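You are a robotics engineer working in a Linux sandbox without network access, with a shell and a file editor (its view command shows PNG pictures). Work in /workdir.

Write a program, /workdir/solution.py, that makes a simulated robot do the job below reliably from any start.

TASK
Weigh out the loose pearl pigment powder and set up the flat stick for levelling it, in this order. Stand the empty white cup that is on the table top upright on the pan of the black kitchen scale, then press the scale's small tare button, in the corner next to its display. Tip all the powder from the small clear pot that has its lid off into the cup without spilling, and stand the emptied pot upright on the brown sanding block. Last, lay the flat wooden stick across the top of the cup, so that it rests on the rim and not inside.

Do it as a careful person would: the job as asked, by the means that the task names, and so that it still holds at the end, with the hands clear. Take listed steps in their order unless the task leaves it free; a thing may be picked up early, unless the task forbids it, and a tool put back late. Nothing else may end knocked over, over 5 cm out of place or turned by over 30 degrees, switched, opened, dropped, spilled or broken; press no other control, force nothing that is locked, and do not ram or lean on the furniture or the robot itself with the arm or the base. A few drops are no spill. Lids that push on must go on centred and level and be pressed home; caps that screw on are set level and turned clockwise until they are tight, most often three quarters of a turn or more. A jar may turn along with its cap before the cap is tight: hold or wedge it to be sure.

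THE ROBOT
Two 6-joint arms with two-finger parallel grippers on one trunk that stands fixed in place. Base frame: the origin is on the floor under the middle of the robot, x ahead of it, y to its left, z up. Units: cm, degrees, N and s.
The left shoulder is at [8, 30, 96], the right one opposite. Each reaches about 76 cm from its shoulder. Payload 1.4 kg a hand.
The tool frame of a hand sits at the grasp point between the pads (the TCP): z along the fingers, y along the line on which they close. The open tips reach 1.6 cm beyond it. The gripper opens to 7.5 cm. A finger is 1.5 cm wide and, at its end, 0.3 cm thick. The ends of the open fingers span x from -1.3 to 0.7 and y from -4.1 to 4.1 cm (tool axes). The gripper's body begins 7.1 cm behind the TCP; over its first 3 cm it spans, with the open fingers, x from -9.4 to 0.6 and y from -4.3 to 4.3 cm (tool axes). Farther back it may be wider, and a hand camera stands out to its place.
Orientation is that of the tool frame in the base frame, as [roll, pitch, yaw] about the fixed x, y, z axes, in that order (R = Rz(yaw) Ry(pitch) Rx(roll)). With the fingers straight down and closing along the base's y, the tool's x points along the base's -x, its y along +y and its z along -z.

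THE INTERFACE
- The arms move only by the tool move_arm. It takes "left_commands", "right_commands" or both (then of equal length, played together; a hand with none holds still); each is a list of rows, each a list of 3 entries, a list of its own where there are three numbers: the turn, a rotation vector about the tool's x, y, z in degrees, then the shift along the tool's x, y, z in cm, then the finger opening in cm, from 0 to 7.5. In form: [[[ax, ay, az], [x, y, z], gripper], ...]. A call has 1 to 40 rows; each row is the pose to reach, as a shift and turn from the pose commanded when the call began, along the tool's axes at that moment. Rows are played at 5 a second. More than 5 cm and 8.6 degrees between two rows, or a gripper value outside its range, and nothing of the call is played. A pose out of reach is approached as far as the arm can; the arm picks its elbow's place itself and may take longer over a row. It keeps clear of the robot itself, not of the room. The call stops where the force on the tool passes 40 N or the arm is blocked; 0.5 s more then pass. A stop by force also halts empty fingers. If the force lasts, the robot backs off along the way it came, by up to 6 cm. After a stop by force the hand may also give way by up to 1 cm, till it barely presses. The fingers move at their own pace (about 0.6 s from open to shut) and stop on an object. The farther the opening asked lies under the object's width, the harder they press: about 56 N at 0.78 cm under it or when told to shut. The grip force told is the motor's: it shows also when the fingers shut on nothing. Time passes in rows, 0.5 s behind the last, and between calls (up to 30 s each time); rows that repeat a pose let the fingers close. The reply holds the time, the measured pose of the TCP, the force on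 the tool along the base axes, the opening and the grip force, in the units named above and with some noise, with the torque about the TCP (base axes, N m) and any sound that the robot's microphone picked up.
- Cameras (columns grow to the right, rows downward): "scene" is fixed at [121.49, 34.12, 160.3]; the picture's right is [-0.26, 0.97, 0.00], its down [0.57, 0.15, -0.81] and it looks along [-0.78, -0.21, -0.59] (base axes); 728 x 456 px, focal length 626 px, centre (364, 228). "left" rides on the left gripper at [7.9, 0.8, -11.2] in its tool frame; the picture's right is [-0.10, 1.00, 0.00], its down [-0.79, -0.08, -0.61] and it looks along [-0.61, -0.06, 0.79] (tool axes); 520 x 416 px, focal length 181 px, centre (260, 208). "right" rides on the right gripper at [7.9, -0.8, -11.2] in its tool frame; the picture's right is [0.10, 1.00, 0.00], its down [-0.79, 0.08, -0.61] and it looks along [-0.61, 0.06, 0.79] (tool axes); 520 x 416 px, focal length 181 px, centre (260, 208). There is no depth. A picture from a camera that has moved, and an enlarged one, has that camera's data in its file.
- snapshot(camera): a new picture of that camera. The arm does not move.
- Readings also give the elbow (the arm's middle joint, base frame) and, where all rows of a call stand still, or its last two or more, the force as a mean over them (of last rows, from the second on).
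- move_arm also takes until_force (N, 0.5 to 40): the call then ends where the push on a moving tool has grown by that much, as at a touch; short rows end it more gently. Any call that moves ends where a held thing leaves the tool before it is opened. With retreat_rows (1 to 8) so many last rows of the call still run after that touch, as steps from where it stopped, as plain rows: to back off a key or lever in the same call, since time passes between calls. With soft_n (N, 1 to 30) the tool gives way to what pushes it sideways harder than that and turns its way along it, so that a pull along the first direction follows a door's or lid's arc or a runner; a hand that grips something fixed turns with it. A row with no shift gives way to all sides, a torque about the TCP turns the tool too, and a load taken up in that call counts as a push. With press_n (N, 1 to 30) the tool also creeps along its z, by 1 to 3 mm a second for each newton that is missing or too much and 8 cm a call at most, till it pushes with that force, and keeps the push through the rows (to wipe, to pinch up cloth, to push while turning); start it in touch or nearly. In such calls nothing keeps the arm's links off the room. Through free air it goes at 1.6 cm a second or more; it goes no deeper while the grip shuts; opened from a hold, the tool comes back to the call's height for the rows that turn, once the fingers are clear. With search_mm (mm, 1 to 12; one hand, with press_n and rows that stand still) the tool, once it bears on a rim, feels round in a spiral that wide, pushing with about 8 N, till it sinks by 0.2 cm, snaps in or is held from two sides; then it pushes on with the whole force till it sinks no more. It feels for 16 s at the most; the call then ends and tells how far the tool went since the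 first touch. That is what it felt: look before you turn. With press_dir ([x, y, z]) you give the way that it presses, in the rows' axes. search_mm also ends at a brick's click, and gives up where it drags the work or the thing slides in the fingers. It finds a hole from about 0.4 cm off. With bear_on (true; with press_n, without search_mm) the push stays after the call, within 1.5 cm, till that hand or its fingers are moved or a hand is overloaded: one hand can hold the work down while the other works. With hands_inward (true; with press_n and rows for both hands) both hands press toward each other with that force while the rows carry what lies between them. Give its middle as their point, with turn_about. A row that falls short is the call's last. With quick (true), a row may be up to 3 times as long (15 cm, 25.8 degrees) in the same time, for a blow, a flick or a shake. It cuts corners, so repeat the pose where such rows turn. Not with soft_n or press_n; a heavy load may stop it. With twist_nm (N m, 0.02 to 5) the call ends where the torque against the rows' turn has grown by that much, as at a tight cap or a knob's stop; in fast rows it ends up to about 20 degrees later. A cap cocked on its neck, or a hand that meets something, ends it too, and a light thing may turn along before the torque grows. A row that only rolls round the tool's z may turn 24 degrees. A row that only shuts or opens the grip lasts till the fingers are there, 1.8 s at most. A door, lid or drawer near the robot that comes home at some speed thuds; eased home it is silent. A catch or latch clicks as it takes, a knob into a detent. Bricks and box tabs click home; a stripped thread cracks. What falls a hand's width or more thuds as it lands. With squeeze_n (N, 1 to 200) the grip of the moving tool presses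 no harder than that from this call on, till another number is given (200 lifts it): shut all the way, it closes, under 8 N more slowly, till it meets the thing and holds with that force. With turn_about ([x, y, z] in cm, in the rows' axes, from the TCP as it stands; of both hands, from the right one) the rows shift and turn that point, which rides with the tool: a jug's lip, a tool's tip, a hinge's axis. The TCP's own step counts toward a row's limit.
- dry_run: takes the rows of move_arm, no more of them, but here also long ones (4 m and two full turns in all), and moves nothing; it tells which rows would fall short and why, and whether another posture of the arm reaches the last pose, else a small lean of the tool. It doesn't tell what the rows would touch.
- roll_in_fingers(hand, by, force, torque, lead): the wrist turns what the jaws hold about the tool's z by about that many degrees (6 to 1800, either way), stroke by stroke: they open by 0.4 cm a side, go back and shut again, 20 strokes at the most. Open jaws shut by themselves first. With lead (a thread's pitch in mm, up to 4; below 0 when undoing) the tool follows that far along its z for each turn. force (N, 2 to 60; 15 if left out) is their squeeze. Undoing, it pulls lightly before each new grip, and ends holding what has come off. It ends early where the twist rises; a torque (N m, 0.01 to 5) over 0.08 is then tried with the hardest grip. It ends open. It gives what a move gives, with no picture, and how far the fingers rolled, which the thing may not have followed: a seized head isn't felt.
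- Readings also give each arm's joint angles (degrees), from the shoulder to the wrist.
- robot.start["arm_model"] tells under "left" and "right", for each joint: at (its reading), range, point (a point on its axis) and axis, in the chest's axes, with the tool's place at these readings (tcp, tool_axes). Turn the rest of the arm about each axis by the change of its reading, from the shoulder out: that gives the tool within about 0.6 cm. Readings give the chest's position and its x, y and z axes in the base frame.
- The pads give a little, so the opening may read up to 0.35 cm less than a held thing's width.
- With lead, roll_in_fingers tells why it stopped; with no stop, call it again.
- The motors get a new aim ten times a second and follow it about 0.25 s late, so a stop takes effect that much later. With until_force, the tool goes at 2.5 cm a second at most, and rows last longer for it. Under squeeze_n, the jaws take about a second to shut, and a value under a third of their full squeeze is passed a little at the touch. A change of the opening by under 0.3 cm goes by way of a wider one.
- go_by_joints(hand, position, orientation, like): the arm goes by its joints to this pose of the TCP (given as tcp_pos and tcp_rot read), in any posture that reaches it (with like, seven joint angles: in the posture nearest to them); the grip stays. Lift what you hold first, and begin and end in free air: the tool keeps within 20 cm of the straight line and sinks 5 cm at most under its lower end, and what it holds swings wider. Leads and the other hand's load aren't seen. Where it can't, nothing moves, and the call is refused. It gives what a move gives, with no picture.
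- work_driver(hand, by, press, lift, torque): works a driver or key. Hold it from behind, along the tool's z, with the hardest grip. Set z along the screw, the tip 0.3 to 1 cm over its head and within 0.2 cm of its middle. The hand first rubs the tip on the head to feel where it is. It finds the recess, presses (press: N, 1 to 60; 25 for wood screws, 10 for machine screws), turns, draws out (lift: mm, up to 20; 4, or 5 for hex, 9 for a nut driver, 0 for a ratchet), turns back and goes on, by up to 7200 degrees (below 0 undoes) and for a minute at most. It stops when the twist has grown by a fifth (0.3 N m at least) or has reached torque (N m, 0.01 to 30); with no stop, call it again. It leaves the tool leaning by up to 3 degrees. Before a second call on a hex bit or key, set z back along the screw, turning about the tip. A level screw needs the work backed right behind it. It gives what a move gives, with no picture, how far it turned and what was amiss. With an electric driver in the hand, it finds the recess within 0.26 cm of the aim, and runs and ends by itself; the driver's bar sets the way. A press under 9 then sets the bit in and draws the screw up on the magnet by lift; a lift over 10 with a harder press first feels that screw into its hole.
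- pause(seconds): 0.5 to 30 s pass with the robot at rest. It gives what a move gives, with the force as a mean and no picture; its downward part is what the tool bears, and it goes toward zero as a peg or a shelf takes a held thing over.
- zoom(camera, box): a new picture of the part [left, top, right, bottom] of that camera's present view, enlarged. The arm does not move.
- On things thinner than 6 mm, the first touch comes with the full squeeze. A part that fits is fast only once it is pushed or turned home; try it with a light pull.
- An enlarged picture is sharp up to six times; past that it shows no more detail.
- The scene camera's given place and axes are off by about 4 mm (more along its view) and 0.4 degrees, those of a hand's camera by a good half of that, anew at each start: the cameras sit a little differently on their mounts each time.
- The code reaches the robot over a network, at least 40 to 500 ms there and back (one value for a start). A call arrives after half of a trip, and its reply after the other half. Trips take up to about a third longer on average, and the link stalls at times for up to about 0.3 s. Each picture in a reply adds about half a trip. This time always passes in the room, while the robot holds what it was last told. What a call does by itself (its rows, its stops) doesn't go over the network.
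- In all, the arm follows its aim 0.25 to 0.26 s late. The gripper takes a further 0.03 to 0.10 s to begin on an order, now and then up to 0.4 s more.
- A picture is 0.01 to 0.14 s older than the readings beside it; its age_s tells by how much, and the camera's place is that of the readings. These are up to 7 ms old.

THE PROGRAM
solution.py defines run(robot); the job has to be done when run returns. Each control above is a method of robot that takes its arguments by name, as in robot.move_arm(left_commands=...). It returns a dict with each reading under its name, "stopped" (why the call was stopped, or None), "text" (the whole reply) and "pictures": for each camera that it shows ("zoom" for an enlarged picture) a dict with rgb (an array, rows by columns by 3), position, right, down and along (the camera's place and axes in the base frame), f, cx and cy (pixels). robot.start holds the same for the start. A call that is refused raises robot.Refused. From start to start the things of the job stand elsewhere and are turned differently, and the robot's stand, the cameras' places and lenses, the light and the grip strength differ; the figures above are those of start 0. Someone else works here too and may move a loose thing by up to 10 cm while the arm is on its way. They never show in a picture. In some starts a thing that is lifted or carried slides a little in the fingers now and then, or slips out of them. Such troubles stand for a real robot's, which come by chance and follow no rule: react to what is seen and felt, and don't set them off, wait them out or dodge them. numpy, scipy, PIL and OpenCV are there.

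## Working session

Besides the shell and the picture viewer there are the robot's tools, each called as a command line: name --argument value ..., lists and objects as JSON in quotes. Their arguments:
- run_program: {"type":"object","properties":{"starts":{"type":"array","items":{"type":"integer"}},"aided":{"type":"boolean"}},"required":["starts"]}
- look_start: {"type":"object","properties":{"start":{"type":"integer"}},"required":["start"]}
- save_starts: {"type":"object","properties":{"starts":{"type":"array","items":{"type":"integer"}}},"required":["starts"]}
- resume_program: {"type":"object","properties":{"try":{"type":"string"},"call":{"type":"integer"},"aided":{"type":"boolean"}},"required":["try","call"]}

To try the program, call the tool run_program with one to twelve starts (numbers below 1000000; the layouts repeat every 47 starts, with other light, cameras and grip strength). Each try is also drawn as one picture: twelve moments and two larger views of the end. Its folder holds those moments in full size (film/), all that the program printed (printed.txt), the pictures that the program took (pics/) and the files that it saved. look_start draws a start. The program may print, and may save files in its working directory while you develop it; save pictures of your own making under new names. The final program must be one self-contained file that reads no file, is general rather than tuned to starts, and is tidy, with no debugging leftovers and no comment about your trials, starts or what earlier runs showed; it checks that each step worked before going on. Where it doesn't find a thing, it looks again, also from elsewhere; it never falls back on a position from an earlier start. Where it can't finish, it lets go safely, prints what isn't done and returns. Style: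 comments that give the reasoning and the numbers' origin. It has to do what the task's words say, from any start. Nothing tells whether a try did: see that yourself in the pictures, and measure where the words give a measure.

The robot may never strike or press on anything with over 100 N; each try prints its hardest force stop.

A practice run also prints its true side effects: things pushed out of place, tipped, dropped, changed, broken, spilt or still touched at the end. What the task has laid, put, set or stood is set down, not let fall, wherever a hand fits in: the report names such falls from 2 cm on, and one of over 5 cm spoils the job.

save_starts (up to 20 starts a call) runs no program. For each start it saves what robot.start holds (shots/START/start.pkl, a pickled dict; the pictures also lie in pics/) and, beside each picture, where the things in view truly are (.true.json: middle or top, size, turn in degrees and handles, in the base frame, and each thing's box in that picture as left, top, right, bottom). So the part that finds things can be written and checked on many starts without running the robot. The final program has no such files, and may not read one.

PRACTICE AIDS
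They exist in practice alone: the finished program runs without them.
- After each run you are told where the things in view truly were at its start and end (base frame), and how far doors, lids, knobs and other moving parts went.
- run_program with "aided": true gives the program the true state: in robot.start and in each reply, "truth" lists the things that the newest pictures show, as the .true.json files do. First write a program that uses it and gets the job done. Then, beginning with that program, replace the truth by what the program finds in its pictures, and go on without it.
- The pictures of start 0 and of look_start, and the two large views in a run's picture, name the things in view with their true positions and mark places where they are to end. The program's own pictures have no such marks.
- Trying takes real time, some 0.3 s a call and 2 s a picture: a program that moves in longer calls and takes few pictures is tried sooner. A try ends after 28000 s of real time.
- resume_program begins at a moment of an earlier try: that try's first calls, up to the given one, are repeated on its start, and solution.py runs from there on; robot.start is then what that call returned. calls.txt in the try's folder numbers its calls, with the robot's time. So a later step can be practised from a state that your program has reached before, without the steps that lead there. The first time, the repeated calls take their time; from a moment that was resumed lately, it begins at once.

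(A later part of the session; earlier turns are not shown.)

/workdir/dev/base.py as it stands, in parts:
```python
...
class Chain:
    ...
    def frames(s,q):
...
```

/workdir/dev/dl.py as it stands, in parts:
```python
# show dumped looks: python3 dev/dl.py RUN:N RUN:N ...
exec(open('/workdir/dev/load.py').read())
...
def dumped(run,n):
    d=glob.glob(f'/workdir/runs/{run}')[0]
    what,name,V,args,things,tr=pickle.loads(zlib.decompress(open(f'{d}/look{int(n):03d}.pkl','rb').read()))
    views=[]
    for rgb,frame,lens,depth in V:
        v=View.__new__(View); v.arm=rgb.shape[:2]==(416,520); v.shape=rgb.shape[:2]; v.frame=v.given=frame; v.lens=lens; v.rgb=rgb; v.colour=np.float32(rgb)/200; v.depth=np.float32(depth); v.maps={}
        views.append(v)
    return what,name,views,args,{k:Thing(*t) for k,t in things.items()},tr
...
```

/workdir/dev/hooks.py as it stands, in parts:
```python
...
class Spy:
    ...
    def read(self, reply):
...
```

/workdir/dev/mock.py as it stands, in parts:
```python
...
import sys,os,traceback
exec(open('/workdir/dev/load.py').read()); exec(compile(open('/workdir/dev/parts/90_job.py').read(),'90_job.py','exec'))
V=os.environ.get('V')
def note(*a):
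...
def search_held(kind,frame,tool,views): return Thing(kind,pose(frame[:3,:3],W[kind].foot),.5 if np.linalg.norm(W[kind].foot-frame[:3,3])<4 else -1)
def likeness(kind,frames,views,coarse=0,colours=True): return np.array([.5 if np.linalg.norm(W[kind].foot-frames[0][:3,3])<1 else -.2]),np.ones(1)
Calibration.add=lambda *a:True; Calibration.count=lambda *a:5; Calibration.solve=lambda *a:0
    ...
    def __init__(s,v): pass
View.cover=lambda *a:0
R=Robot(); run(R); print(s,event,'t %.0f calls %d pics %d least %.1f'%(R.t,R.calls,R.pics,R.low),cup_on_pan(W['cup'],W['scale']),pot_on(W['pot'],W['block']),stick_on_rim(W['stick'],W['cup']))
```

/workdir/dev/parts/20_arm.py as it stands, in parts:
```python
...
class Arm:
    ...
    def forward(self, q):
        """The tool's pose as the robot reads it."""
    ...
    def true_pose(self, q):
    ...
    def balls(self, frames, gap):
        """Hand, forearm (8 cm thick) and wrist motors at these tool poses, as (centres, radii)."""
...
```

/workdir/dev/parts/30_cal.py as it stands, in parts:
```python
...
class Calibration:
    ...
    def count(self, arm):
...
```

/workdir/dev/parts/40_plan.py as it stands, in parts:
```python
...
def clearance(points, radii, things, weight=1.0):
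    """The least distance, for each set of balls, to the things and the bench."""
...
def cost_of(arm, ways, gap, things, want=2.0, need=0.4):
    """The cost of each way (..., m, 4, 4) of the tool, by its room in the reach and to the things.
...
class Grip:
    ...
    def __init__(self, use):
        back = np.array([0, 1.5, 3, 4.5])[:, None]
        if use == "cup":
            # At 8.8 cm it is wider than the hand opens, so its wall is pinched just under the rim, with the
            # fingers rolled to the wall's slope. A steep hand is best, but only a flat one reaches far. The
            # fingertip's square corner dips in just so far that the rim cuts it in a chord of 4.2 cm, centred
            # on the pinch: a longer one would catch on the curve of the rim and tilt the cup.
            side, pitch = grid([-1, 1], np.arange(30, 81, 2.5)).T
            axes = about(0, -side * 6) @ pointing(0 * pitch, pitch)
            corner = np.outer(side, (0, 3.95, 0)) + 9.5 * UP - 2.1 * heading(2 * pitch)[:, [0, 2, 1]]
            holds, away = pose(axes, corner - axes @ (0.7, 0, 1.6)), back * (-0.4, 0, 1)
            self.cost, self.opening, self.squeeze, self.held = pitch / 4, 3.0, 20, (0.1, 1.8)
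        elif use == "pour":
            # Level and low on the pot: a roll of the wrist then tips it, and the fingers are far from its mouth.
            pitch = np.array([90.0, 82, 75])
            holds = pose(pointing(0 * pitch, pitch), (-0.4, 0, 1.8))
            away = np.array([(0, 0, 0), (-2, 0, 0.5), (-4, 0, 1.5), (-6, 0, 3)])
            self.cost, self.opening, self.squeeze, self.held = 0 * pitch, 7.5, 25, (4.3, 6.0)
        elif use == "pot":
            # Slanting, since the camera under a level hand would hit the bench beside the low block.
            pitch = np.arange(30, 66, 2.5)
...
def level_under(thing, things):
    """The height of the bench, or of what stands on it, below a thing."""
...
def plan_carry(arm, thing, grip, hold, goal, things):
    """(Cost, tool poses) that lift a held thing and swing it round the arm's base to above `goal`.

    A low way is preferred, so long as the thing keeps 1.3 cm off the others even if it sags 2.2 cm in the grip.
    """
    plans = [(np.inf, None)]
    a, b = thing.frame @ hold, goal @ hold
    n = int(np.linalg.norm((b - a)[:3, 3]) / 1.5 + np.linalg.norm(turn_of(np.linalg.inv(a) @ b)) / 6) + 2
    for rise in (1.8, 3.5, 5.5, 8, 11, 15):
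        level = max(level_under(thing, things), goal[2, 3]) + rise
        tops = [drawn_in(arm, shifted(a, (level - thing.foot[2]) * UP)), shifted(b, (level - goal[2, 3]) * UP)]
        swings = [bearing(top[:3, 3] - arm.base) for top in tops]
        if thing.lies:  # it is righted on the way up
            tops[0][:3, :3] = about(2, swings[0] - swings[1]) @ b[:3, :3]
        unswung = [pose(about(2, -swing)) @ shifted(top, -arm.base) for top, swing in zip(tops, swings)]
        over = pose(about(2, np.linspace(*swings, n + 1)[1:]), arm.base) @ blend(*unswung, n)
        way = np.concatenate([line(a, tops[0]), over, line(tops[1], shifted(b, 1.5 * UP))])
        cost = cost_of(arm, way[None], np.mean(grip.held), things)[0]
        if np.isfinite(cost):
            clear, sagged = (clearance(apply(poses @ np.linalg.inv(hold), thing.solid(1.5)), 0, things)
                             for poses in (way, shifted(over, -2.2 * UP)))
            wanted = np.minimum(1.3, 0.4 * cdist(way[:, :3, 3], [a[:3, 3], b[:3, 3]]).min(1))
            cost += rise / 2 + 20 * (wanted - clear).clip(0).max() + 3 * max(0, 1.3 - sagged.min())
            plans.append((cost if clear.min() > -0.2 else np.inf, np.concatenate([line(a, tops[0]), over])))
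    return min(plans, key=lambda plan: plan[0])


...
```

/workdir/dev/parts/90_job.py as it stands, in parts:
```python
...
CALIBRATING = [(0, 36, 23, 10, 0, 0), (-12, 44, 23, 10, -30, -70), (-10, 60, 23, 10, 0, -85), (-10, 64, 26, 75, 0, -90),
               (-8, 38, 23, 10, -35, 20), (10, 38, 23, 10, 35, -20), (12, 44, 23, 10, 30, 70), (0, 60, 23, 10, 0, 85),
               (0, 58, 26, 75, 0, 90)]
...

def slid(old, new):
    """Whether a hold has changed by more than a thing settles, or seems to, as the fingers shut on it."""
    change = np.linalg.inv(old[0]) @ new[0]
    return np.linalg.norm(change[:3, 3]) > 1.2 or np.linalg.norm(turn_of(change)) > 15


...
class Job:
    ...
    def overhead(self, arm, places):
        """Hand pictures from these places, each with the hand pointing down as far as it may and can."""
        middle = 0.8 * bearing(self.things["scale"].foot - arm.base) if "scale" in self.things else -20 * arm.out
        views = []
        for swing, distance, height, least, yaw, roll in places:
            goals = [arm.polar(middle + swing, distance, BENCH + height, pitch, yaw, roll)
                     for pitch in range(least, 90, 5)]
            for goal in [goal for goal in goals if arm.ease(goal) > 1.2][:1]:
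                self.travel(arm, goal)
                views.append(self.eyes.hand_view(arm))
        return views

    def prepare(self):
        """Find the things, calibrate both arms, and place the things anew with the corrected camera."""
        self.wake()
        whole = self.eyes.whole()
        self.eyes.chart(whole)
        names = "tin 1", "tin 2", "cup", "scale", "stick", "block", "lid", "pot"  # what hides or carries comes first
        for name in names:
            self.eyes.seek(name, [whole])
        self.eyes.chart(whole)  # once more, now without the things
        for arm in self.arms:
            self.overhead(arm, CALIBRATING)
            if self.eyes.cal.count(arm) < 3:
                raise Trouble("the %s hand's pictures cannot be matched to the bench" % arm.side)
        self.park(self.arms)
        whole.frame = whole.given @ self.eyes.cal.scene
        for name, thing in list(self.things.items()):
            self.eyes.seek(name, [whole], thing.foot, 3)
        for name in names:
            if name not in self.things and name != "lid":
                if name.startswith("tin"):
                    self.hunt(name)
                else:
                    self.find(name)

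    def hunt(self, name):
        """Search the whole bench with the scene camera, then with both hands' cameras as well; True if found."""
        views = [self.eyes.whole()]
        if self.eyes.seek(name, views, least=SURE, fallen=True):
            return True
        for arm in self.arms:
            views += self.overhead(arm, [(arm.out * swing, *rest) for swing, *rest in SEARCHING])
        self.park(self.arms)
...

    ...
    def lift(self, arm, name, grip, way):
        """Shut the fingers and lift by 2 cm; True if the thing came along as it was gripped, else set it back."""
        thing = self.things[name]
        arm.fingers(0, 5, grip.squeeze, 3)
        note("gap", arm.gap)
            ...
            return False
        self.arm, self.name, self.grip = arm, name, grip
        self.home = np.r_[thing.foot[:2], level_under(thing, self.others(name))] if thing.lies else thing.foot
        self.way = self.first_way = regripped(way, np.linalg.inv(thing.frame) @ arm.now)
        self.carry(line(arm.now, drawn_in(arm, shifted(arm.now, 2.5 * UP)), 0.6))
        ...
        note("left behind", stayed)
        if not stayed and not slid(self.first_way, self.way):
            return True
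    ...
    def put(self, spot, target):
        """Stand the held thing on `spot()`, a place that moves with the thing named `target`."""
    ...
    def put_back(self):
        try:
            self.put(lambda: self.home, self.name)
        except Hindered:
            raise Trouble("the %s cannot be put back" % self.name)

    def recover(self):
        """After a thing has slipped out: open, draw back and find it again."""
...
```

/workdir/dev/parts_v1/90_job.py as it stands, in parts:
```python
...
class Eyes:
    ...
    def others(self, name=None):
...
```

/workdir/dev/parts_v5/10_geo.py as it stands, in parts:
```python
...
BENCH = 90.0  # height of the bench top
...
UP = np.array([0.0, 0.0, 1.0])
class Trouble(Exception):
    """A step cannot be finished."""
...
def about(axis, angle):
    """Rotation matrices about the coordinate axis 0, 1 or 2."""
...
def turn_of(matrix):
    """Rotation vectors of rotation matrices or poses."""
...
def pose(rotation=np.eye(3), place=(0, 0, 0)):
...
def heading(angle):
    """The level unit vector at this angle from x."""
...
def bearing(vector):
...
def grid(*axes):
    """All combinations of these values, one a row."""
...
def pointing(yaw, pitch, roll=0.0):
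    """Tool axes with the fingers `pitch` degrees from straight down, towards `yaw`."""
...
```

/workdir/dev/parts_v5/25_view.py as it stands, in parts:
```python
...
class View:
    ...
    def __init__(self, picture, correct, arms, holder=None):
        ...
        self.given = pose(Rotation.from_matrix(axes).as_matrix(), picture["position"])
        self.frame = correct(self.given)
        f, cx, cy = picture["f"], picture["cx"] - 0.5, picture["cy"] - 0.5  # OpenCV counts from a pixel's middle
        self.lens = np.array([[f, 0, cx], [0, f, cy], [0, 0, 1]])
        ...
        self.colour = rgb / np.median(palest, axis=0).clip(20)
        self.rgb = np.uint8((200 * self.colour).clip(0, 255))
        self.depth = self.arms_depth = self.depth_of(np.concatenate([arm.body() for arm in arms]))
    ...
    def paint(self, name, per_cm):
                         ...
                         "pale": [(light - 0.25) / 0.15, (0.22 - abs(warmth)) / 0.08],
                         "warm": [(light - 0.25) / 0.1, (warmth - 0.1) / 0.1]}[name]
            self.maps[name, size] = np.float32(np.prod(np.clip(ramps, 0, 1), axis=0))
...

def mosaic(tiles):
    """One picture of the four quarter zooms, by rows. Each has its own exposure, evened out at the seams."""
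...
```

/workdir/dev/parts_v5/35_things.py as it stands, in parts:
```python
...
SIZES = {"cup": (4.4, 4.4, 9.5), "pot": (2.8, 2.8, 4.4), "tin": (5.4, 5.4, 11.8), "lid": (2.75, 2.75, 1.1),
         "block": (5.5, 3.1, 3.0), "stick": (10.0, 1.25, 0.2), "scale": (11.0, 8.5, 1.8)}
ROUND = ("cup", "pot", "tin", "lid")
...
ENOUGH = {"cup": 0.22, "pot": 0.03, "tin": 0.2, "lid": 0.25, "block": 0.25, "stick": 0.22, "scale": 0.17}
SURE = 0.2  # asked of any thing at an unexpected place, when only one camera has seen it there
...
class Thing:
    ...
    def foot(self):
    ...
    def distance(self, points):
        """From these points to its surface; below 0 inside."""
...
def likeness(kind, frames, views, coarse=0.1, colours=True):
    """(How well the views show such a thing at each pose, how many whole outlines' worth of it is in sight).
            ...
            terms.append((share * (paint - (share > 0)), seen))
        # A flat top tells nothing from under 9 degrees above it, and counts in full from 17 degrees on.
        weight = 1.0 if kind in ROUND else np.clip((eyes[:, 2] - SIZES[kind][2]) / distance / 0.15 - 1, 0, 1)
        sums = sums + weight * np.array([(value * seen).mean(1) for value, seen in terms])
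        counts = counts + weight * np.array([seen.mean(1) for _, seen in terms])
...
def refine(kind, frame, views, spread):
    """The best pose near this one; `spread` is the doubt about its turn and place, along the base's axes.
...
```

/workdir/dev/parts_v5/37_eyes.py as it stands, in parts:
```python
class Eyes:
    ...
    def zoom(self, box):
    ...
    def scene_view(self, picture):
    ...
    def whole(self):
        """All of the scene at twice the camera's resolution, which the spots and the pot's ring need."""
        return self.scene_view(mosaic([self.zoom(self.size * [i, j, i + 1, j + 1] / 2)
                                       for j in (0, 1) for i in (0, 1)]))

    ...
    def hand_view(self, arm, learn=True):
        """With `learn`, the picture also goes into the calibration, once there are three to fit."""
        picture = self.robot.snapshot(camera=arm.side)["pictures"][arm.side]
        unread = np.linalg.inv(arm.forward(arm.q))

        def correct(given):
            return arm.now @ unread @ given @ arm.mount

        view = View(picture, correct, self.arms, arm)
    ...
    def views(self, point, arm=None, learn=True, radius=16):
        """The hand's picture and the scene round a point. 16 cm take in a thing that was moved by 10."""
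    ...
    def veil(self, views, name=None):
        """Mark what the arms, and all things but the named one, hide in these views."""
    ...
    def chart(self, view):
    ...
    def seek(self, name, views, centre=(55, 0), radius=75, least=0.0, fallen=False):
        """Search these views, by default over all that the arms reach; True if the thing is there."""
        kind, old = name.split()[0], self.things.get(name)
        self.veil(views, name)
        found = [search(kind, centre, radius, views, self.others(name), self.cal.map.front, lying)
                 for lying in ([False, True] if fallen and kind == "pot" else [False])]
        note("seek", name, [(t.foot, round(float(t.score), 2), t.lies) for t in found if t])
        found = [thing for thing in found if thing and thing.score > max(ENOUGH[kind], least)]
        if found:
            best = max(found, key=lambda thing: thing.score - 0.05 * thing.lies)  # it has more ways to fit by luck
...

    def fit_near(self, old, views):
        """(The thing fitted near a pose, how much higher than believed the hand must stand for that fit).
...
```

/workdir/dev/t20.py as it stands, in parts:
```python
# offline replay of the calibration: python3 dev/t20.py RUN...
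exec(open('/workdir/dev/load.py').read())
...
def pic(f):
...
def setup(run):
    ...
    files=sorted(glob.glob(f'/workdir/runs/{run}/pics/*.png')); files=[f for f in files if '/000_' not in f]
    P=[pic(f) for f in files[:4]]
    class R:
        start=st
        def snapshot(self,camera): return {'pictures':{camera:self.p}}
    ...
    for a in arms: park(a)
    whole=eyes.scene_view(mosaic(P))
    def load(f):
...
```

```bash
cd /workdir; python3 - <<'EOF'
def sub(p,a,b):
    s=open(p).read(); assert s.count(a)==1,(p,a,s.count(a)); open(p,'w').write(s.replace(a,b))
P='dev/parts/40_plan.py'
sub(P,'''            # fingertip's square corner dips in just so far that the rim cuts it in a chord of 4.2 cm, centred
            # on the pinch: a longer one would catch on the curve of the rim and tilt the cup.
            side, pitch = grid([-1, 1], np.arange(30, 81, 2.5)).T
            axes = about(0, -side * 6) @ pointing(0 * pitch, pitch)
            corner = np.outer(side, (0, 3.95, 0)) + 9.5 * UP - 2.1 * heading(2 * pitch)[:, [0, 2, 1]]
            holds, away = pose(axes, corner - axes @ (0.7, 0, 1.6)), back * (-0.4, 0, 1)
            self.cost, self.opening, self.squeeze, self.held = pitch / 4, 3.0, 20, (0.1, 1.8)
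''','''            # fingertip's square corner dips in so far that the rim cuts it in a chord of 4.2 cm, centred on the
            # pinch, as a longer chord tilts the cup. But it dips 1.4 cm at least, since a stretched arm's height
            # is 0.5 cm in doubt, and it goes no more than 0.8 cm past the cup's middle, or 0 if reach is short.
            side, pitch, past = grid([-1, 1], np.arange(30, 83, 2.5), [0.8, 0]).T
            axes = about(0, -side * 6) @ pointing(0 * pitch, pitch)
            ahead, deep, _ = 2.1 * heading(180 - 2 * pitch).T
            corner = np.c_[np.minimum(ahead, past), side * 3.95, 9.5 - deep.clip(1.4)]
            holds, away = pose(axes, corner - axes @ (0.7, 0, 1.6)), back * (-0.4, 0, 1)
            self.cost, self.opening, self.squeeze, self.held = pitch / 4 - 3 * past, 3.0, 20, (0.1, 1.8)
''')
sub(P,'''    plans = [(np.inf, None)]
    a, b = thing.frame @ hold, goal @ hold
''','''    plans = [(np.inf, None)]
    a, b, gap = thing.frame @ hold, goal @ hold, np.mean(grip.held)
    need = min(0.4, clearance(*arm.balls(a, gap), things) - 0.2)  # a hand in a tight spot must be let out of it
''')
sub(P,"cost = cost_of(arm, way[None], np.mean(grip.held), things)[0]","cost = cost_of(arm, way[None], gap, things, need=need)[0]")
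P='dev/parts/90_job.py'
sub(P,'''def slid(old, new):
    """Whether a hold has changed by more than a thing settles, or seems to, as the fingers shut on it."""
    change = np.linalg.inv(old[0]) @ new[0]
    return np.linalg.norm(change[:3, 3]) > 1.2 or np.linalg.norm(turn_of(change)) > 15
''','''def slid(old, new, by=1.2):
    """Whether a hold has changed by more than a thing settles, or seems to, as the fingers shut on it."""
    change = np.linalg.inv(old[0]) @ new[0]
    return np.linalg.norm(change[:3, 3]) > by or np.linalg.norm(turn_of(change)) > 15
''')
sub(P,"if not stayed and not slid(self.first_way, self.way):","if not stayed and not slid(self.first_way, self.way, 2.2 if name == \"cup\" else 1.2):  # a pinch draws the rim in")
sub(P,'lift by 2 cm; True','lift by 2.5 cm; True')
sub(P,'''        try:
            self.put(lambda: self.home, self.name)
        except Hindered:
            raise Trouble("the %s cannot be put back" % self.name)
''','''        """Stand the held thing where it stood or, if that is out of reach with this hold, a little nearer."""
        inward = -heading(bearing(self.home - self.arm.base))
        for nearer in (0, 1.5, 3 if self.home[2] < BENCH + 1 else 0):
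            try:
                return self.put(lambda: self.home + nearer * inward, self.name)
            except Hindered:
                pass
        raise Trouble("the %s cannot be put back" % self.name)
''')
P='dev/parts/25_view.py'
s=open(P).read(); i=s.index('def mosaic')
s=s[:i]+'''def mosaic(plain, tiles):
    """The detail of four quarter zooms, by rows, on the colours of the plain picture.

    Each zoom has its own exposure, and one that is mostly dark background burns out the light things in it.
    """
    rgb = cv2.resize(np.float32(plain["rgb"]), [2 * n for n in tiles[0]["rgb"].shape[1::-1]])
    for part, tile in zip([part for half in np.vsplit(rgb, 2) for part in np.hsplit(half, 2)], tiles):
        sharp = np.float32(tile["rgb"]) + 1
        part[:] = sharp * cv2.GaussianBlur(part, (0, 0), 4) / cv2.GaussianBlur(sharp, (0, 0), 4)
    return dict(tiles[0], rgb=rgb)
'''
open(P,'w').write(s)
sub(P,'''        self.frame = correct(self.given)
''','''        self.frame, self.correct = correct(self.given), correct
''')
sub(P,'''        self.rgb = np.uint8((200''','''        self.burnt = np.clip((rgb[..., 0] - 235) / 13, 0, 1)  # red is the first to reach the top, at about 250
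        self.rgb = np.uint8((200''')
sub(P,'''(warmth - 0.1) / 0.1]}[name]''','''(warmth - 0.1) / 0.1 + self.burnt]}[name]''')
P='dev/parts/37_eyes.py'
sub(P,'''        return self.scene_view(mosaic([self.zoom(self.size * [i, j, i + 1, j + 1] / 2)
                                       for j in (0, 1) for i in (0, 1)]))''','''        plain = self.robot.snapshot(camera="scene")["pictures"]["scene"]
        tiles = [self.zoom(self.size * [i, j, i + 1, j + 1] / 2) for j in (0, 1) for i in (0, 1)]
        return self.scene_view(mosaic(plain, tiles))''')
sub(P,'''        picture = self.robot.snapshot(camera=arm.side)["pictures"][arm.side]
        unread = np.linalg.inv(arm.forward(arm.q))

        def correct(given):
            return arm.now @ unread @ given @ arm.mount
''','''        picture, q = self.robot.snapshot(camera=arm.side)["pictures"][arm.side], arm.q

        def correct(given):
            return arm.true_pose(q) @ np.linalg.inv(arm.forward(q)) @ given @ arm.mount
''')
sub('dev/t20.py',"whole=eyes.scene_view(mosaic(P))","whole=eyes.scene_view(mosaic(plain,P))")
sub('dev/t20.py',"    P=[pic(f) for f in files[:4]]\n","    plain=pic(files.pop(0)) if 'scene' in files[0].split('/')[-1] else st['pictures']['scene']\n    P=[pic(f) for f in files[:4]]\n")
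sub('dev/dl.py',"v.maps={}","v.maps={}; v.burnt=0")
EOF
cat > dev/t34.py <<'EOF'
# scores of true and false places in the calibration views
exec(open('/workdir/dev/t20.py').read().split("if __name__")[0])
for run in sys.argv[1:]:
    arms,W,eyes,whole,files,load,allf=setup(run); T=dict(eyes.things); eyes.things.clear()
    eyes.chart(whole); t0=time.time()
    for n in "tin 1", "tin 2", "cup", "scale", "stick", "block", "lid", "pot": eyes.seek(n,[whole])
    eyes.chart(whole)
    nz=next(i for i,f in enumerate(allf) if 'zoom' in f)-1
    V=[eyes.hand_view(load(f)) for f in files[:min(nz,18)]]
    for v in V+[whole]: v.frame=v.correct(v.given)
    print(run,len(V),'missing',[n for n in T if n not in eyes.things])
    for n,t in list(eyes.things.items()):
        eyes.seek(n,[whole],t.foot,3); t=eyes.things[n]; eyes.veil(V,n)
        s=np.array([likeness(t.kind,t.frame[None],[v],0.3) for v in V])[...,0]
        err=min(np.linalg.norm(t.foot-w.foot) for w in W.values() if w.kind==t.kind)
        print('  %-6s err %5.1f scene %.2f hands sharp %.2f coarse %.2f shown %.1f'%(n,err,t.score,likeness(t.kind,t.frame[None],V)[0][0],*np.ravel(likeness(t.kind,t.frame[None],V,.3))),np.round(s[s[:,1]>.7,0],1))
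EOF
(python3 dev/t34.py 029_start48 029_start74 029_start84 029_start70 > /tmp/a.txt 2>&1 &) ; python3 dev/t34.py 029_start88 029_start91 029_start93 029_start71 029_start89 > /tmp/b.txt 2>&1; cat /tmp/a.txt /tmp/b.txt
```

```text
029_start48 18 missing ['lid']
  tin 1  err   0.4 scene 0.45 hands sharp 0.37 coarse 0.44 shown 8.6 [0.4 0.5 0.3 0.4 0.6 0.6]
  tin 2  err   0.2 scene 0.49 hands sharp 0.27 coarse 0.35 shown 8.5 [0.5 0.5 0.4 0.3 0.3 0.2 0.3 0.4]
  cup    err   0.2 scene 0.43 hands sharp 0.32 coarse 0.35 shown 9.7 [0.3 0.3 0.3 0.2 0.4 0.4 0.4]
  scale  err   0.4 scene 0.35 hands sharp 0.38 coarse 0.43 shown 11.0 [0.4 0.4 0.4 0.4 0.4 0.4 0.5 0.5]
  stick  err   0.5 scene 0.49 hands sharp 0.32 coarse 0.39 shown 9.0 [0.5 0.4 0.5 0.5 0.4 0.3 0.2 0.4]
  block  err  80.2 scene 0.32 hands sharp -0.67 coarse -0.67 shown 8.8 [-0.7 -0.7 -0.7 -0.6 -0.7 -0.6]
  pot    err   0.3 scene 0.50 hands sharp -0.06 coarse 0.05 shown 11.6 [ 0.2  0.4 -0.2 -0.  -0.  -0.2  0.1 -0.2  0.1  0.1  0.2]
029_start74 18 missing []
  tin 1  err   1.3 scene 0.45 hands sharp 0.27 coarse 0.36 shown 8.9 [0.2 0.5 0.2 0.3 0.5 0.5 0.1]
  tin 2  err   0.8 scene 0.42 hands sharp 0.37 coarse 0.43 shown 7.5 [0.6 0.6 0.5 0.3 0.4 0.4 0.2]
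  cup    err   0.5 scene 0.43 hands sharp 0.33 coarse 0.36 shown 12.0 [0.3 0.3 0.4 0.3 0.3 0.4 0.4 0.3 0.5 0.4]
  scale  err   1.0 scene 0.41 hands sharp 0.38 coarse 0.42 shown 11.3 [0.4 0.4 0.4 0.4 0.5 0.5 0.4 0.4 0.5 0.4]
  stick  err   0.9 scene 0.47 hands sharp 0.28 coarse 0.37 shown 7.2 [0.6 0.6 0.5 0.3 0.3 0.2 0.2]
  block  err  69.7 scene 0.42 hands sharp -0.63 coarse -0.63 shown 4.7 [-0.7 -0.6 -0.6]
  lid    err   1.1 scene 0.42 hands sharp 0.44 coarse 0.46 shown 7.7 [0.4 0.5 0.4 0.5 0.4 0.5 0.5]
  pot    err   1.1 scene 0.31 hands sharp -0.04 coarse 0.07 shown 10.6 [-0.4  0.3  0.4 -0.3 -0.3 -0.3  0.4  0.3  0. ]
029_start84 17 missing ['lid']
  tin 1  err   0.3 scene 0.42 hands sharp 0.35 coarse 0.38 shown 6.8 [0.3 0.5 0.6 0.3 0.3 0.4]
  tin 2  err   0.9 scene 0.42 hands sharp 0.29 coarse 0.36 shown 9.2 [0.3 0.2 0.4 0.5 0.2 0.4 0.4]
  cup    err   0.2 scene 0.60 hands sharp 0.34 coarse 0.36 shown 11.9 [0.3 0.2 0.5 0.3 0.4 0.4 0.4 0.4 0.4 0.4]
  scale  err   0.5 scene 0.31 hands sharp 0.40 coarse 0.42 shown 11.5 [0.3 0.3 0.3 0.4 0.5 0.5 0.4 0.5 0.5 0.4]
  stick  err   0.4 scene 0.39 hands sharp 0.29 coarse 0.33 shown 6.2 [0.6 0.5 0.5 0.2 0.2]
  block  err  72.3 scene 0.29 hands sharp -0.64 coarse -0.64 shown 8.9 [-0.9 -0.8 -0.8 -0.7 -0.5 -0.5 -0.5 -0.7]
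  pot    err   0.4 scene 0.43 hands sharp -0.05 coarse 0.05 shown 10.0 [-0.2  0.1  0.4 -0.1  0.   0.3 -0.1]
029_start70 18 missing []
  tin 1  err   0.8 scene 0.46 hands sharp 0.35 coarse 0.41 shown 9.6 [0.3 0.3 0.3 0.4 0.4 0.4 0.5]
  tin 2  err   1.1 scene 0.37 hands sharp 0.41 coarse 0.43 shown 6.5 [0.4 0.6 0.5 0.4 0.3 0.4]
  cup    err   1.2 scene 0.43 hands sharp 0.36 coarse 0.36 shown 13.2 [0.3 0.3 0.4 0.4 0.4 0.3 0.4 0.4 0.4 0.4 0.4]
  scale  err   0.9 scene 0.51 hands sharp 0.39 coarse 0.41 shown 12.0 [0.3 0.3 0.4 0.4 0.5 0.4 0.4 0.5 0.5 0.4]
  stick  err   1.2 scene 0.46 hands sharp 0.42 coarse 0.45 shown 5.8 [0.6 0.5 0.6 0.2 0.3]
  block  err   0.8 scene 0.51 hands sharp 0.43 coarse 0.43 shown 7.1 [0.4 0.5 0.5 0.4]
  lid    err   0.8 scene 0.56 hands sharp 0.45 coarse 0.48 shown 8.9 [0.4 0.5 0.5 0.4 0.5 0.6 0.5 0.5]
  pot    err   0.8 scene 0.35 hands sharp -0.10 coarse -0.00 shown 10.2 [-0.4  0.1  0.5 -0.3 -0.  -0.2 -0.1  0.3  0.3 -0.2]
029_start88 18 missing []
  tin 1  err   0.4 scene 0.49 hands sharp 0.23 coarse 0.31 shown 10.1 [0.4 0.3 0.4 0.4 0.6 0.3 0.3]
  tin 2  err   0.2 scene 0.48 hands sharp 0.35 coarse 0.39 shown 7.2 [0.4 0.5 0.5 0.3 0.4 0.4]
  cup    err   0.1 scene 0.41 hands sharp 0.34 coarse 0.35 shown 13.7 [0.3 0.3 0.5 0.4 0.4 0.4 0.3 0.4 0.4 0.4 0.3 0.4]
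  scale  err   0.1 scene 0.46 hands sharp 0.34 coarse 0.39 shown 12.1 [0.3 0.2 0.3 0.4 0.3 0.5 0.4 0.3 0.5 0.6 0.4]
  stick  err   0.1 scene 0.49 hands sharp 0.39 coarse 0.42 shown 8.4 [0.6 0.6 0.5 0.3 0.2 0.2 0.4]
  block  err   0.1 scene 0.45 hands sharp 0.26 coarse 0.27 shown 7.4 [0.2 0.4 0.4 0.1 0.2 0.2 0.3]
  lid    err   0.1 scene 0.53 hands sharp 0.45 coarse 0.49 shown 7.7 [0.4 0.4 0.4 0.4 0.5 0.6 0.6]
  pot    err   0.1 scene 0.34 hands sharp -0.16 coarse -0.05 shown 10.8 [-0.3 -0.   0.2 -0.2 -0.2 -0.1 -0.1  0.5 -0.3]
029_start91 18 missing []
  tin 1  err   0.5 scene 0.42 hands sharp 0.35 coarse 0.42 shown 10.0 [0.4 0.3 0.4 0.4 0.4 0.4 0.5 0.6]
  tin 2  err   0.3 scene 0.41 hands sharp 0.35 coarse 0.36 shown 5.8 [0.3 0.5 0.2]
  cup    err   0.4 scene 0.46 hands sharp 0.28 coarse 0.28 shown 11.1 [0.3 0.4 0.3 0.3 0.3 0.4 0.2]
  scale  err   0.4 scene 0.53 hands sharp 0.39 coarse 0.41 shown 10.3 [0.3 0.4 0.4 0.5 0.4 0.4 0.3]
  stick  err   0.2 scene 0.55 hands sharp 0.35 coarse 0.37 shown 4.5 [0.6 0.5 0.4 0. ]
  block  err   0.5 scene 0.44 hands sharp 0.45 coarse 0.46 shown 8.4 [0.5 0.5 0.4 0.4 0.5 0.6 0.5]
  lid    err   0.3 scene 0.46 hands sharp 0.41 coarse 0.45 shown 11.1 [0.4 0.5 0.5 0.5 0.3 0.3 0.5 0.5 0.4 0.5 0.5]
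  pot    err   0.4 scene 0.43 hands sharp -0.05 coarse 0.05 shown 9.8 [-0.3  0.2  0.3 -0.3 -0.1  0.   0.4  0.4 -0. ]
029_start93 18 missing []
  tin 1  err   0.6 scene 0.45 hands sharp 0.27 coarse 0.36 shown 8.6 [0.2 0.5 0.2 0.3 0.4 0.4]
  tin 2  err   0.1 scene 0.42 hands sharp 0.31 coarse 0.39 shown 8.2 [0.5 0.5 0.3 0.3 0.3 0.3 0.4]
  cup    err   0.1 scene 0.44 hands sharp 0.34 coarse 0.39 shown 10.0 [0.3 0.3 0.4 0.4 0.4 0.3]
  scale  err   0.1 scene 0.43 hands sharp 0.31 coarse 0.37 shown 10.7 [0.4 0.4 0.2 0.5 0.5 0.3 0.4 0.3]
  stick  err   0.2 scene 0.52 hands sharp 0.36 coarse 0.40 shown 8.9 [0.5 0.5 0.5 0.3 0.1 0.2 0.4]
  block  err   0.2 scene 0.41 hands sharp 0.46 coarse 0.46 shown 6.2 [0.4 0.5 0.4 0.5 0.5]
  lid    err   0.1 scene 0.46 hands sharp 0.44 coarse 0.46 shown 4.8 [0.4 0.4 0.5]
  pot    err   0.2 scene 0.35 hands sharp 0.01 coarse 0.11 shown 10.5 [ 0.2  0.4 -0.2 -0.3 -0.2  0.1  0.2 -0.   0.3]
029_start71 17 missing ['scale']
  tin 1  err   0.4 scene 0.46 hands sharp 0.36 coarse 0.42 shown 7.8 [0.4 0.3 0.2 0.5 0.6 0.6 0.3]
  tin 2  err   0.7 scene 0.44 hands sharp 0.30 coarse 0.37 shown 8.7 [0.5 0.4 0.4 0.3 0.3 0.3 0.1]
  cup    err   0.4 scene 0.41 hands sharp 0.31 coarse 0.34 shown 14.0 [0.3 0.3 0.4 0.5 0.3 0.3 0.3 0.4 0.3 0.4 0.4 0.3 0.5]
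  stick  err   0.5 scene 0.48 hands sharp 0.33 coarse 0.41 shown 8.6 [0.6 0.6 0.6 0.5 0.4 0.2 0.2 0.3]
  block  err   0.2 scene 0.46 hands sharp 0.27 coarse 0.27 shown 4.9 [0.2 0.4 0.4 0.1 0.2]
  lid    err   0.2 scene 0.31 hands sharp 0.45 coarse 0.48 shown 6.2 [0.4 0.5 0.3 0.5 0.5]
  pot    err   0.2 scene 0.29 hands sharp -0.19 coarse -0.11 shown 10.1 [-0.4 -0.4 -0.4 -0.3 -0.   0.2  0.4 -0.1  0.2  0.1]
029_start89 18 missing []
  tin 1  err   0.2 scene 0.50 hands sharp 0.36 coarse 0.43 shown 10.0 [0.4 0.4 0.3 0.4 0.4 0.1 0.4 0.5]
  tin 2  err   0.0 scene 0.40 hands sharp 0.37 coarse 0.40 shown 6.2 [0.3 0.5 0.5 0.4 0.3]
  cup    err   0.2 scene 0.45 hands sharp 0.35 coarse 0.37 shown 14.1 [0.3 0.3 0.3 0.6 0.5 0.4 0.4 0.3 0.4 0.4 0.3 0.3 0.4]
  scale  err   0.1 scene 0.52 hands sharp 0.36 coarse 0.38 shown 11.5 [0.3 0.3 0.4 0.4 0.4 0.4 0.3 0.4 0.4 0.4]
  stick  err   0.2 scene 0.52 hands sharp 0.34 coarse 0.36 shown 5.2 [0.5 0.3 0.4 0.4]
  block  err   0.3 scene 0.47 hands sharp 0.35 coarse 0.40 shown 6.8 [0.4 0.4 0.3 0.2 0.5 0.5 0.5]
  lid    err   0.1 scene 0.49 hands sharp 0.45 coarse 0.48 shown 9.4 [0.4 0.5 0.4 0.5 0.5 0.6 0.5 0.5]
  pot    err   0.3 scene 0.42 hands sharp 0.04 coarse 0.16 shown 10.6 [ 0.   0.3  0.4  0.2  0.2  0.   0.5 -0.3]
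```

```bash
cd /workdir; cat > dev/ed.py <<'EOF'
def sub(p,a,b):
    p='/workdir/dev/parts/'+p if '/' not in p else p
    s=open(p).read(); assert s.count(a)==1,(p,a,s.count(a)); open(p,'w').write(s.replace(a,b))
EOF
python3 - <<'EOF'
exec(open('/workdir/dev/ed.py').read())
sub('90_job.py','''        for arm in self.arms:
            self.overhead(arm, CALIBRATING)
''','''        views = []
        for arm in self.arms:
            views += self.overhead(arm, CALIBRATING)
''')
sub('90_job.py','''        whole.frame = whole.given @ self.eyes.cal.scene
        for name, thing in list(self.things.items()):
            self.eyes.seek(name, [whole], thing.foot, 3)
        for name in names:
            if name not in self.things and name != "lid":
''','''        for view in views + [whole]:
            view.frame = view.correct(view.given)
        for name, thing in list(self.things.items()):
            self.eyes.seek(name, [whole], thing.foot, 3)
            if not self.eyes.confirmed(name, views):
                del self.things[name]
        for name in names:
            if name not in self.things and name != "lid" and not self.eyes.seek(name, views[::3] + [whole]):
''')
sub('90_job.py','"""Find the things, calibrate both arms, and place the things anew with the corrected camera."""','"""Find the things, calibrate both arms, and check the things with the corrected cameras."""')
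sub('37_eyes.py','''    def fit_near(self''','''    def confirmed(self, name, views):
        """Whether one of the hands' views shows the thing too. To one camera, a piece of clutter can look like it."""
        thing = self.things[name]
        self.veil(views, name)
        scores = np.array([likeness(thing.kind, thing.frame[None], [view], 0.3) for view in views])[..., 0]
        note("confirmed", name, scores.prod(1).max())
        return scores.prod(1).max() > 0.15  # a score counts by the share of the outline that is in sight

    def fit_near(self''')
sub('37_eyes.py','''        found = [thing for thing in found if thing and thing.score > max(ENOUGH[kind], least)]
''','''        found = [thing for thing in found if thing and thing.score > ENOUGH[kind]
                 and thing.score * min(1, likeness(kind, thing.frame[None], views)[1][0]) > least]
''')
sub('37_eyes.py','''        """Search these views, by default over all that the arms reach; True if the thing is there."""''','''        """Search these views, by default over all that the arms reach; True if the thing is there.

        `least` is asked of its score times the share of it that is in sight.
        """''')
EOF
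grep -v "TRUTH\|settle\|^cal\|^route\|^far" runs/029_start71/log.txt | cut -c1-170 | sed -n 1,120p | grep -v "^     #"
```

```text
seek tin 1 [(array([ 54.68, -22.73,  90.  ]), 0.46, np.False_)]
seek tin 2 [(array([47.38, 19.51, 90.  ]), 0.41, np.False_)]
seek cup [(array([69.51, -1.06, 90.  ]), 0.4, np.False_)]
seek scale [(array([50.67, -5.69, 90.  ]), 0.14, np.False_)]
seek stick [(array([ 47.42,  19.45, 101.8 ]), 0.5, np.False_)]
seek block [(array([ 45.14, -46.04,  90.  ]), 0.46, np.False_)]
seek lid [(array([ 41.59, -22.71,  90.  ]), 0.34, np.False_)]
seek pot [(array([ 55.09, -22.06, 101.8 ]), 0.3, np.False_)]
no match left
seek tin 1 [(array([ 54.83, -23.46,  90.  ]), 0.46, np.False_)]
seek tin 2 [(array([47.68, 18.52, 90.  ]), 0.43, np.False_)]
seek cup [(array([69.6 , -1.78, 90.  ]), 0.41, np.False_)]
seek stick [(array([ 47.21,  17.31, 101.8 ]), 0.34, np.False_)]
seek block [(array([ 45.26, -46.89,  90.  ]), 0.47, np.False_)]
seek lid [(array([ 41.71, -23.53,  90.  ]), 0.34, np.False_)]
seek pot [(array([ 55.23, -22.75, 101.8 ]), 0.3, np.False_)]
seek scale [(array([50.76, -6.48, 90.  ]), 0.14, np.False_)]
seek scale [(array([50.57, -6.46, 90.  ]), 0.38, np.False_)]
plan 25.259812443381556 left of 16
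look cup [69.63 -1.69 90.  ] 0.34 outline 0.36 rise 0.0
look cup [69.61 -1.68 90.  ] 0.35 outline 0.37 rise 0.21999999999999997
gap 0.61
in hand cup [69.54 -2.27 91.94] [ 0.46 -0.4  -0.07] [-0.85 -0.19  0.  ] 0.33
left behind False
release False 0
no match left
look scale [50.85 -6.41 90.  ] 0.32 outline 0.46 rise -0.22000000000000003
in hand cup [53.99 -8.12 95.37] [2.45 0.08 0.17] [ -0.24 -10.45  -1.45] 0.39
release False 0
look cup [52.51 -6.24 91.8 ] 0.27 outline 0.32 rise 0.0
plan 1.0 right of 2
look scale [50.61 -6.35 90.  ] 0.31 outline 0.45 rise 0.0
look cup [52.12 -6.05 91.8 ] 0.45 outline 0.52 rise 0.0
   heard: click
pressed [-0.01  0.08  0.03] True
plan -91.06098432351794 right of 5
no match right
look pot [ 55.22 -22.69 101.8 ] 0.22 outline 0.39 rise 0.0
look pot [ 55.18 -22.62 101.8 ] 0.31 outline 0.35 rise 0.0
gap 5.06
in hand pot [ 55.16 -22.73 103.27] [ 0.1  -0.15  0.03] [ 0.05 -0.54  0.  ] 0.29
left behind False
stopped stopped in row 12 (right hand): the held thing left the tool; the commanded pose is now the measured one
LOST pot stopped in row 12 (right hand): the held thing left the tool; the commanded pose is now the measured one 2.15
seek pot [(array([ 54.84, -18.43, 101.8 ]), 0.3, np.False_), (array([ 48.4, -15.9,  92.8]), 0.3, np.True_)]
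plan -91.01412453720955 right of 6
no match right
look pot [ 54.9  -18.43 101.8 ] 0.26 outline 0.41 rise 0.0
look pot [ 54.94 -18.64 101.8 ] 0.2 outline 0.35 rise 0.21999999999999997
gap 5.14
in hand pot [ 54.93 -18.73 103.55] [ 0.13 -0.09  0.26] [-0.15  1.48 -0.  ] 0.3
left behind False
no match right
look cup [52.16 -6.05 91.8 ] 0.37 outline 0.42 rise 0.21999999999999997
in hand pot [ 51.83  -9.2  104.77] [ 0.04 -0.14 -0.73] [1.79 0.31 0.01] 0.23
tipped 170 [-0.03  0.07 -0.14] True
no match right
in hand pot [ 52.43  -9.53 102.38] [ 0.06 -0.02 -0.54] [-0.68 -0.64 -0.02] 0.28
release False 0
no match right
in hand pot [ 54.85 -18.38 105.24] [ 0.08  0.14 -0.1 ] [ 0.37 -1.04  0.01] 0.29
release False 0
look pot [ 54.84 -18.74 101.8 ] 0.22 outline 0.4 rise -0.44000000000000006
plan 5.26094194831148 right of 14
no match right
look pot [ 54.84 -18.76 101.8 ] 0.13 outline 0.39 rise 0.0
look pot [ 54.8  -18.67 101.8 ] 0.12 outline 0.35 rise 0.0
gap 5.19
in hand pot [ 54.76 -18.83 104.12] [-0.   -0.1   0.13] [ 0.72  0.4  -0.  ] 0.36
left behind False
release False 0
look block [ 45.26 -46.89  90.  ] 0.48 outline 0.48 rise 0.21999999999999997
in hand pot [ 45.42 -47.01 105.13] [ 0.06 -0.06 -0.03] [-0.57  0.47 -0.01] 0.38
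release False 0
look pot [ 45.87 -46.97  93.  ] 0.29 outline 0.46 rise -0.22000000000000003
plan 5.721111473318184 left of 19
no match left
```

```bash
cd /workdir; cat > dev/t35.py <<'EOF'
exec(open('/workdir/dev/t20.py').read().split("if __name__")[0])
R=[]
for run in sys.argv[2:]:
    arms,W,eyes,whole,files,load,allf=setup(run)
    eyes.chart(whole)
    nz=next(i for i,f in enumerate(allf) if 'zoom' in f)-1
    V=[eyes.hand_view(load(f)) for f in files[:min(nz,18)]]
    for v in V+[whole]: v.frame=v.correct(v.given)
    eyes.seek('pot',[whole],W['pot'].foot,3); t=eyes.things['pot']; eyes.veil(V,'pot')
    for v in V:
        s,sh=likeness('pot',t.frame[None],[v],.3)
        if sh[0]>.6:
            f=refine('pot',t.frame,[v],[0,0,0,.3,.3,0])
            R.append((np.linalg.norm(v.eye-t.foot),np.degrees(np.arcsin((v.eye-t.top)[2]/np.linalg.norm(v.eye-t.top))),s[0],f.score,np.linalg.norm(f.foot-t.foot)))
np.save(sys.argv[1],R)
EOF
(python3 dev/t35.py /tmp/a 029_start48 029_start74 029_start84 029_start70 &) ; python3 dev/t35.py /tmp/b 029_start88 029_start91 029_start93 029_start71 029_start89; python3 -c "
import numpy as np
np.set_printoptions(precision=2,suppress=True)
R=np.r_[np.load('/tmp/a.npy'),np.load('/tmp/b.npy')]
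for a,b in zip([0,20,25,30,35,40,45,50,60],[20,25,30,35,40,45,50,60,99]):
    k=(R[:,0]>=a)&(R[:,0]<b)
    if k.any(): print(a,b,k.sum(),R[k].mean(0),R[k,3].min().round(2))
"
```

```text
0 20 6 [19.36 57.49  0.28  0.23  0.21] 0.14
20 25 13 [22.54 39.3   0.31  0.31  0.15] 0.2
25 30 21 [27.39 29.55  0.18  0.19  0.16] -0.25
30 35 17 [32.19 24.91 -0.04 -0.03  0.21] -0.37
35 40 10 [37.83 20.74 -0.09 -0.09  0.2 ] -0.33
40 45 12 [42.16 19.14 -0.2  -0.15  0.24] -0.31
45 50 3 [48.18 14.47 -0.29 -0.22  0.42] -0.22
50 60 6 [53.99 13.43 -0.26 -0.2   0.36] -0.33
```

```bash
cd /workdir; python3 - <<'EOF'
exec(open('/workdir/dev/ed.py').read())
sub('35_things.py','''        # A flat top tells nothing from under 9 degrees above it, and counts in full from 17 degrees on.
        weight = 1.0 if kind in ROUND else np.clip((eyes[:, 2] - SIZES[kind][2]) / distance / 0.15 - 1, 0, 1)
''','''        # A flat top tells nothing from under 9 degrees above it, and counts in full from 17 degrees on. The
        # pot's ring, 0.3 cm wide, melts away in a hand's picture as it shrinks from 2 pixels to 1.5.
        weight = 1.0 if kind in ROUND else np.clip((eyes[:, 2] - SIZES[kind][2]) / distance / 0.15 - 1, 0, 1)
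        if kind == "pot" and view.arm:
            weight = np.clip(2 * (0.3 * view.lens[0, 0] / distance - 1.5), 0, 1)
''')
sub('90_job.py','''        if self.eyes.seek(name, views, least=SURE, fallen=True):
            return True
''','''        if self.eyes.seek(name, views, least=SURE, fallen=self.emptied):  # one view is too little to call a spill
            return True
''')
sub('90_job.py','''        self.home = np.r_[thing.foot[:2], level_under(thing, self.others(name))] if thing.lies else thing.foot
''','''        stands = [t.top for t in self.others(name) if t.kind == "tin" and t.distance(thing.foot) < 0.5]
        self.home = stands[0] if stands else np.r_[thing.foot[:2], level_under(thing, self.others(name))]
''')
EOF
grep -n "def level_under" -A4 dev/parts/40_plan.py; sh dev/build.sh; for s in 1 23 42 5; do python3 dev/mock.py $s 2>&1 | tail -2; done
```

```text
143:def level_under(thing, things):
144-    """The height of the bench, or of what stands on it, below a thing."""
145-    return max([BENCH] + [t.top[2] for t in things if t.distance(thing.foot * (1, 1, 0) + t.top[2] * UP) < 1])
146-
147-
                                                                                                 ~^^^^^^
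KeyError: 'tin'
                                                                                                 ~^^^^^^
KeyError: 'tin'
                                                                                                 ~^^^^^^
KeyError: 'tin'
                                                                                                 ~^^^^^^
KeyError: 'tin'
```

```bash
cd /workdir; sed -i 's/^View.cover=lambda \*a:0/View.cover=lambda *a:0; Eyes.confirmed=lambda *a:True/' dev/mock.py; for s in 1 23 42 5; do python3 dev/mock.py $s 2>&1 | tail -2; done
```

```text
                                                                                                 ~^^^^^^
KeyError: 'tin'
                                                                                                 ~^^^^^^
KeyError: 'tin'
                                                                                                 ~^^^^^^
KeyError: 'tin'
                                                                                                 ~^^^^^^
KeyError: 'tin'
```

```bash
cd /workdir; python3 - <<'EOF'
exec(open('/workdir/dev/ed.py').read())
sub('dev/mock.py',"return np.array([.5 if np.linalg.norm(W[kind].foot-frames[0][:3,3])<1 else -.2]),np.ones(1)","return np.array([.5 if any(t.kind==kind and np.linalg.norm(t.foot-frames[0][:3,3])<1 for t in W.values()) else -.2]),np.ones(1)")
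EOF
for s in 1 23 42 5; do python3 dev/mock.py $s 2>&1 | tail -2; done
```

```text
Done: the powder is in the tared cup, the pot is on the block and the stick lies across the rim.
1  t 350 calls 121 pics 74 least 0.2 True True True
Done: the powder is in the tared cup, the pot is on the block and the stick lies across the rim.
23  t 349 calls 120 pics 74 least 0.8 True True True
Done: the powder is in the tared cup, the pot is on the block and the stick lies across the rim.
42  t 395 calls 133 pics 74 least 0.8 True True True
Done: the powder is in the tared cup, the pot is on the block and the stick lies across the rim.
5  t 346 calls 114 pics 74 least 0.5 True True True
```

run_program --starts '[89,70,48,74,84,136,117,95,121]' --aided true

```text
start 89: the simulator could not run this start; take another

start 70: the simulator could not run this start; take another

start 48: the simulator could not run this start; take another

start 74: the simulator could not run this start; take another

start 84: the simulator could not run this start; take another

start 136: the program ran to its end; ended at 461 s after 167 calls; force stops 0; side effects: none; picture: runs/032_start136/film.png
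truly, at the start (base frame, cm): mixing cup middle [74.6, 9.6, 94.7], turned -27.0 degrees; kitchen scale pan top [57.8, 2.8, 91.8], turned -90.0 degrees; kitchen scale tare button middle [47.4, -2.7, 91.9], slid to -0.0 (shut 0.0, open 0.2); pearl pigment pot middle [59.0, -15.9, 104.0], turned -86.0 degrees; sanding block middle [49.1, -30.4, 91.5], turned 131.0 degrees; stir stick middle [53.0, 27.8, 101.9], turned -105.0 degrees; lid middle [47.0, -14.2, 90.5], turned -90.0 degrees; gloss paint tin middle [53.0, 27.8, 95.9], turned -90.0 degrees; mixing drawer middle [61.5, -36.8, 76.5], slid to 0.0 (shut 0.0, open 38.0); gloss paint tin middle [60.0, -14.2, 95.9], turned -90.0 degrees; glove drawer middle [61.4, 14.5, 76.5], slid to 0.0 (shut 0.0, open 38.0); kitchen scale middle [56.0, 2.8, 90.9], turned -90.0 degrees
truly, at the end (base frame, cm): mixing cup middle [58.5, 2.2, 96.5], turned -19.0 degrees; kitchen scale pan top [57.8, 2.8, 91.8], turned -90.0 degrees; kitchen scale tare button middle [47.4, -2.7, 91.9], slid to -0.0 (shut 0.0, open 0.2); pearl pigment pot middle [49.0, -30.7, 95.2], turned -137.0 degrees; sanding block middle [49.1, -30.4, 91.5], turned 131.0 degrees; stir stick middle [58.7, 1.6, 101.4], turned -114.0 degrees
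truly, parts that move: kitchen scale tare button slides from 0 (shut) to 2 (open) mm: -0 at the start, -0 to 1.9 on the way, -0 at the end; mixing drawer slides from 0 (shut) to 380 (open) mm: 0 at the start, 0 to 0 on the way, 0 at the end; glove drawer slides from 0 (shut) to 380 (open) mm: 0 at the start, 0 to 0 on the way, 0 at the end; heat gun fan turns from 0 (shut) to 360 (open) degrees: 0 at the start, 0 to 0 on the way, 0 at the end
Done: the powder is in the tared cup, the pot is on the block and the stick lies across the rim.

start 117: the simulator could not run this start; take another

start 95: the simulator could not run this start; take another

start 121: the simulator could not run this start; take another
```

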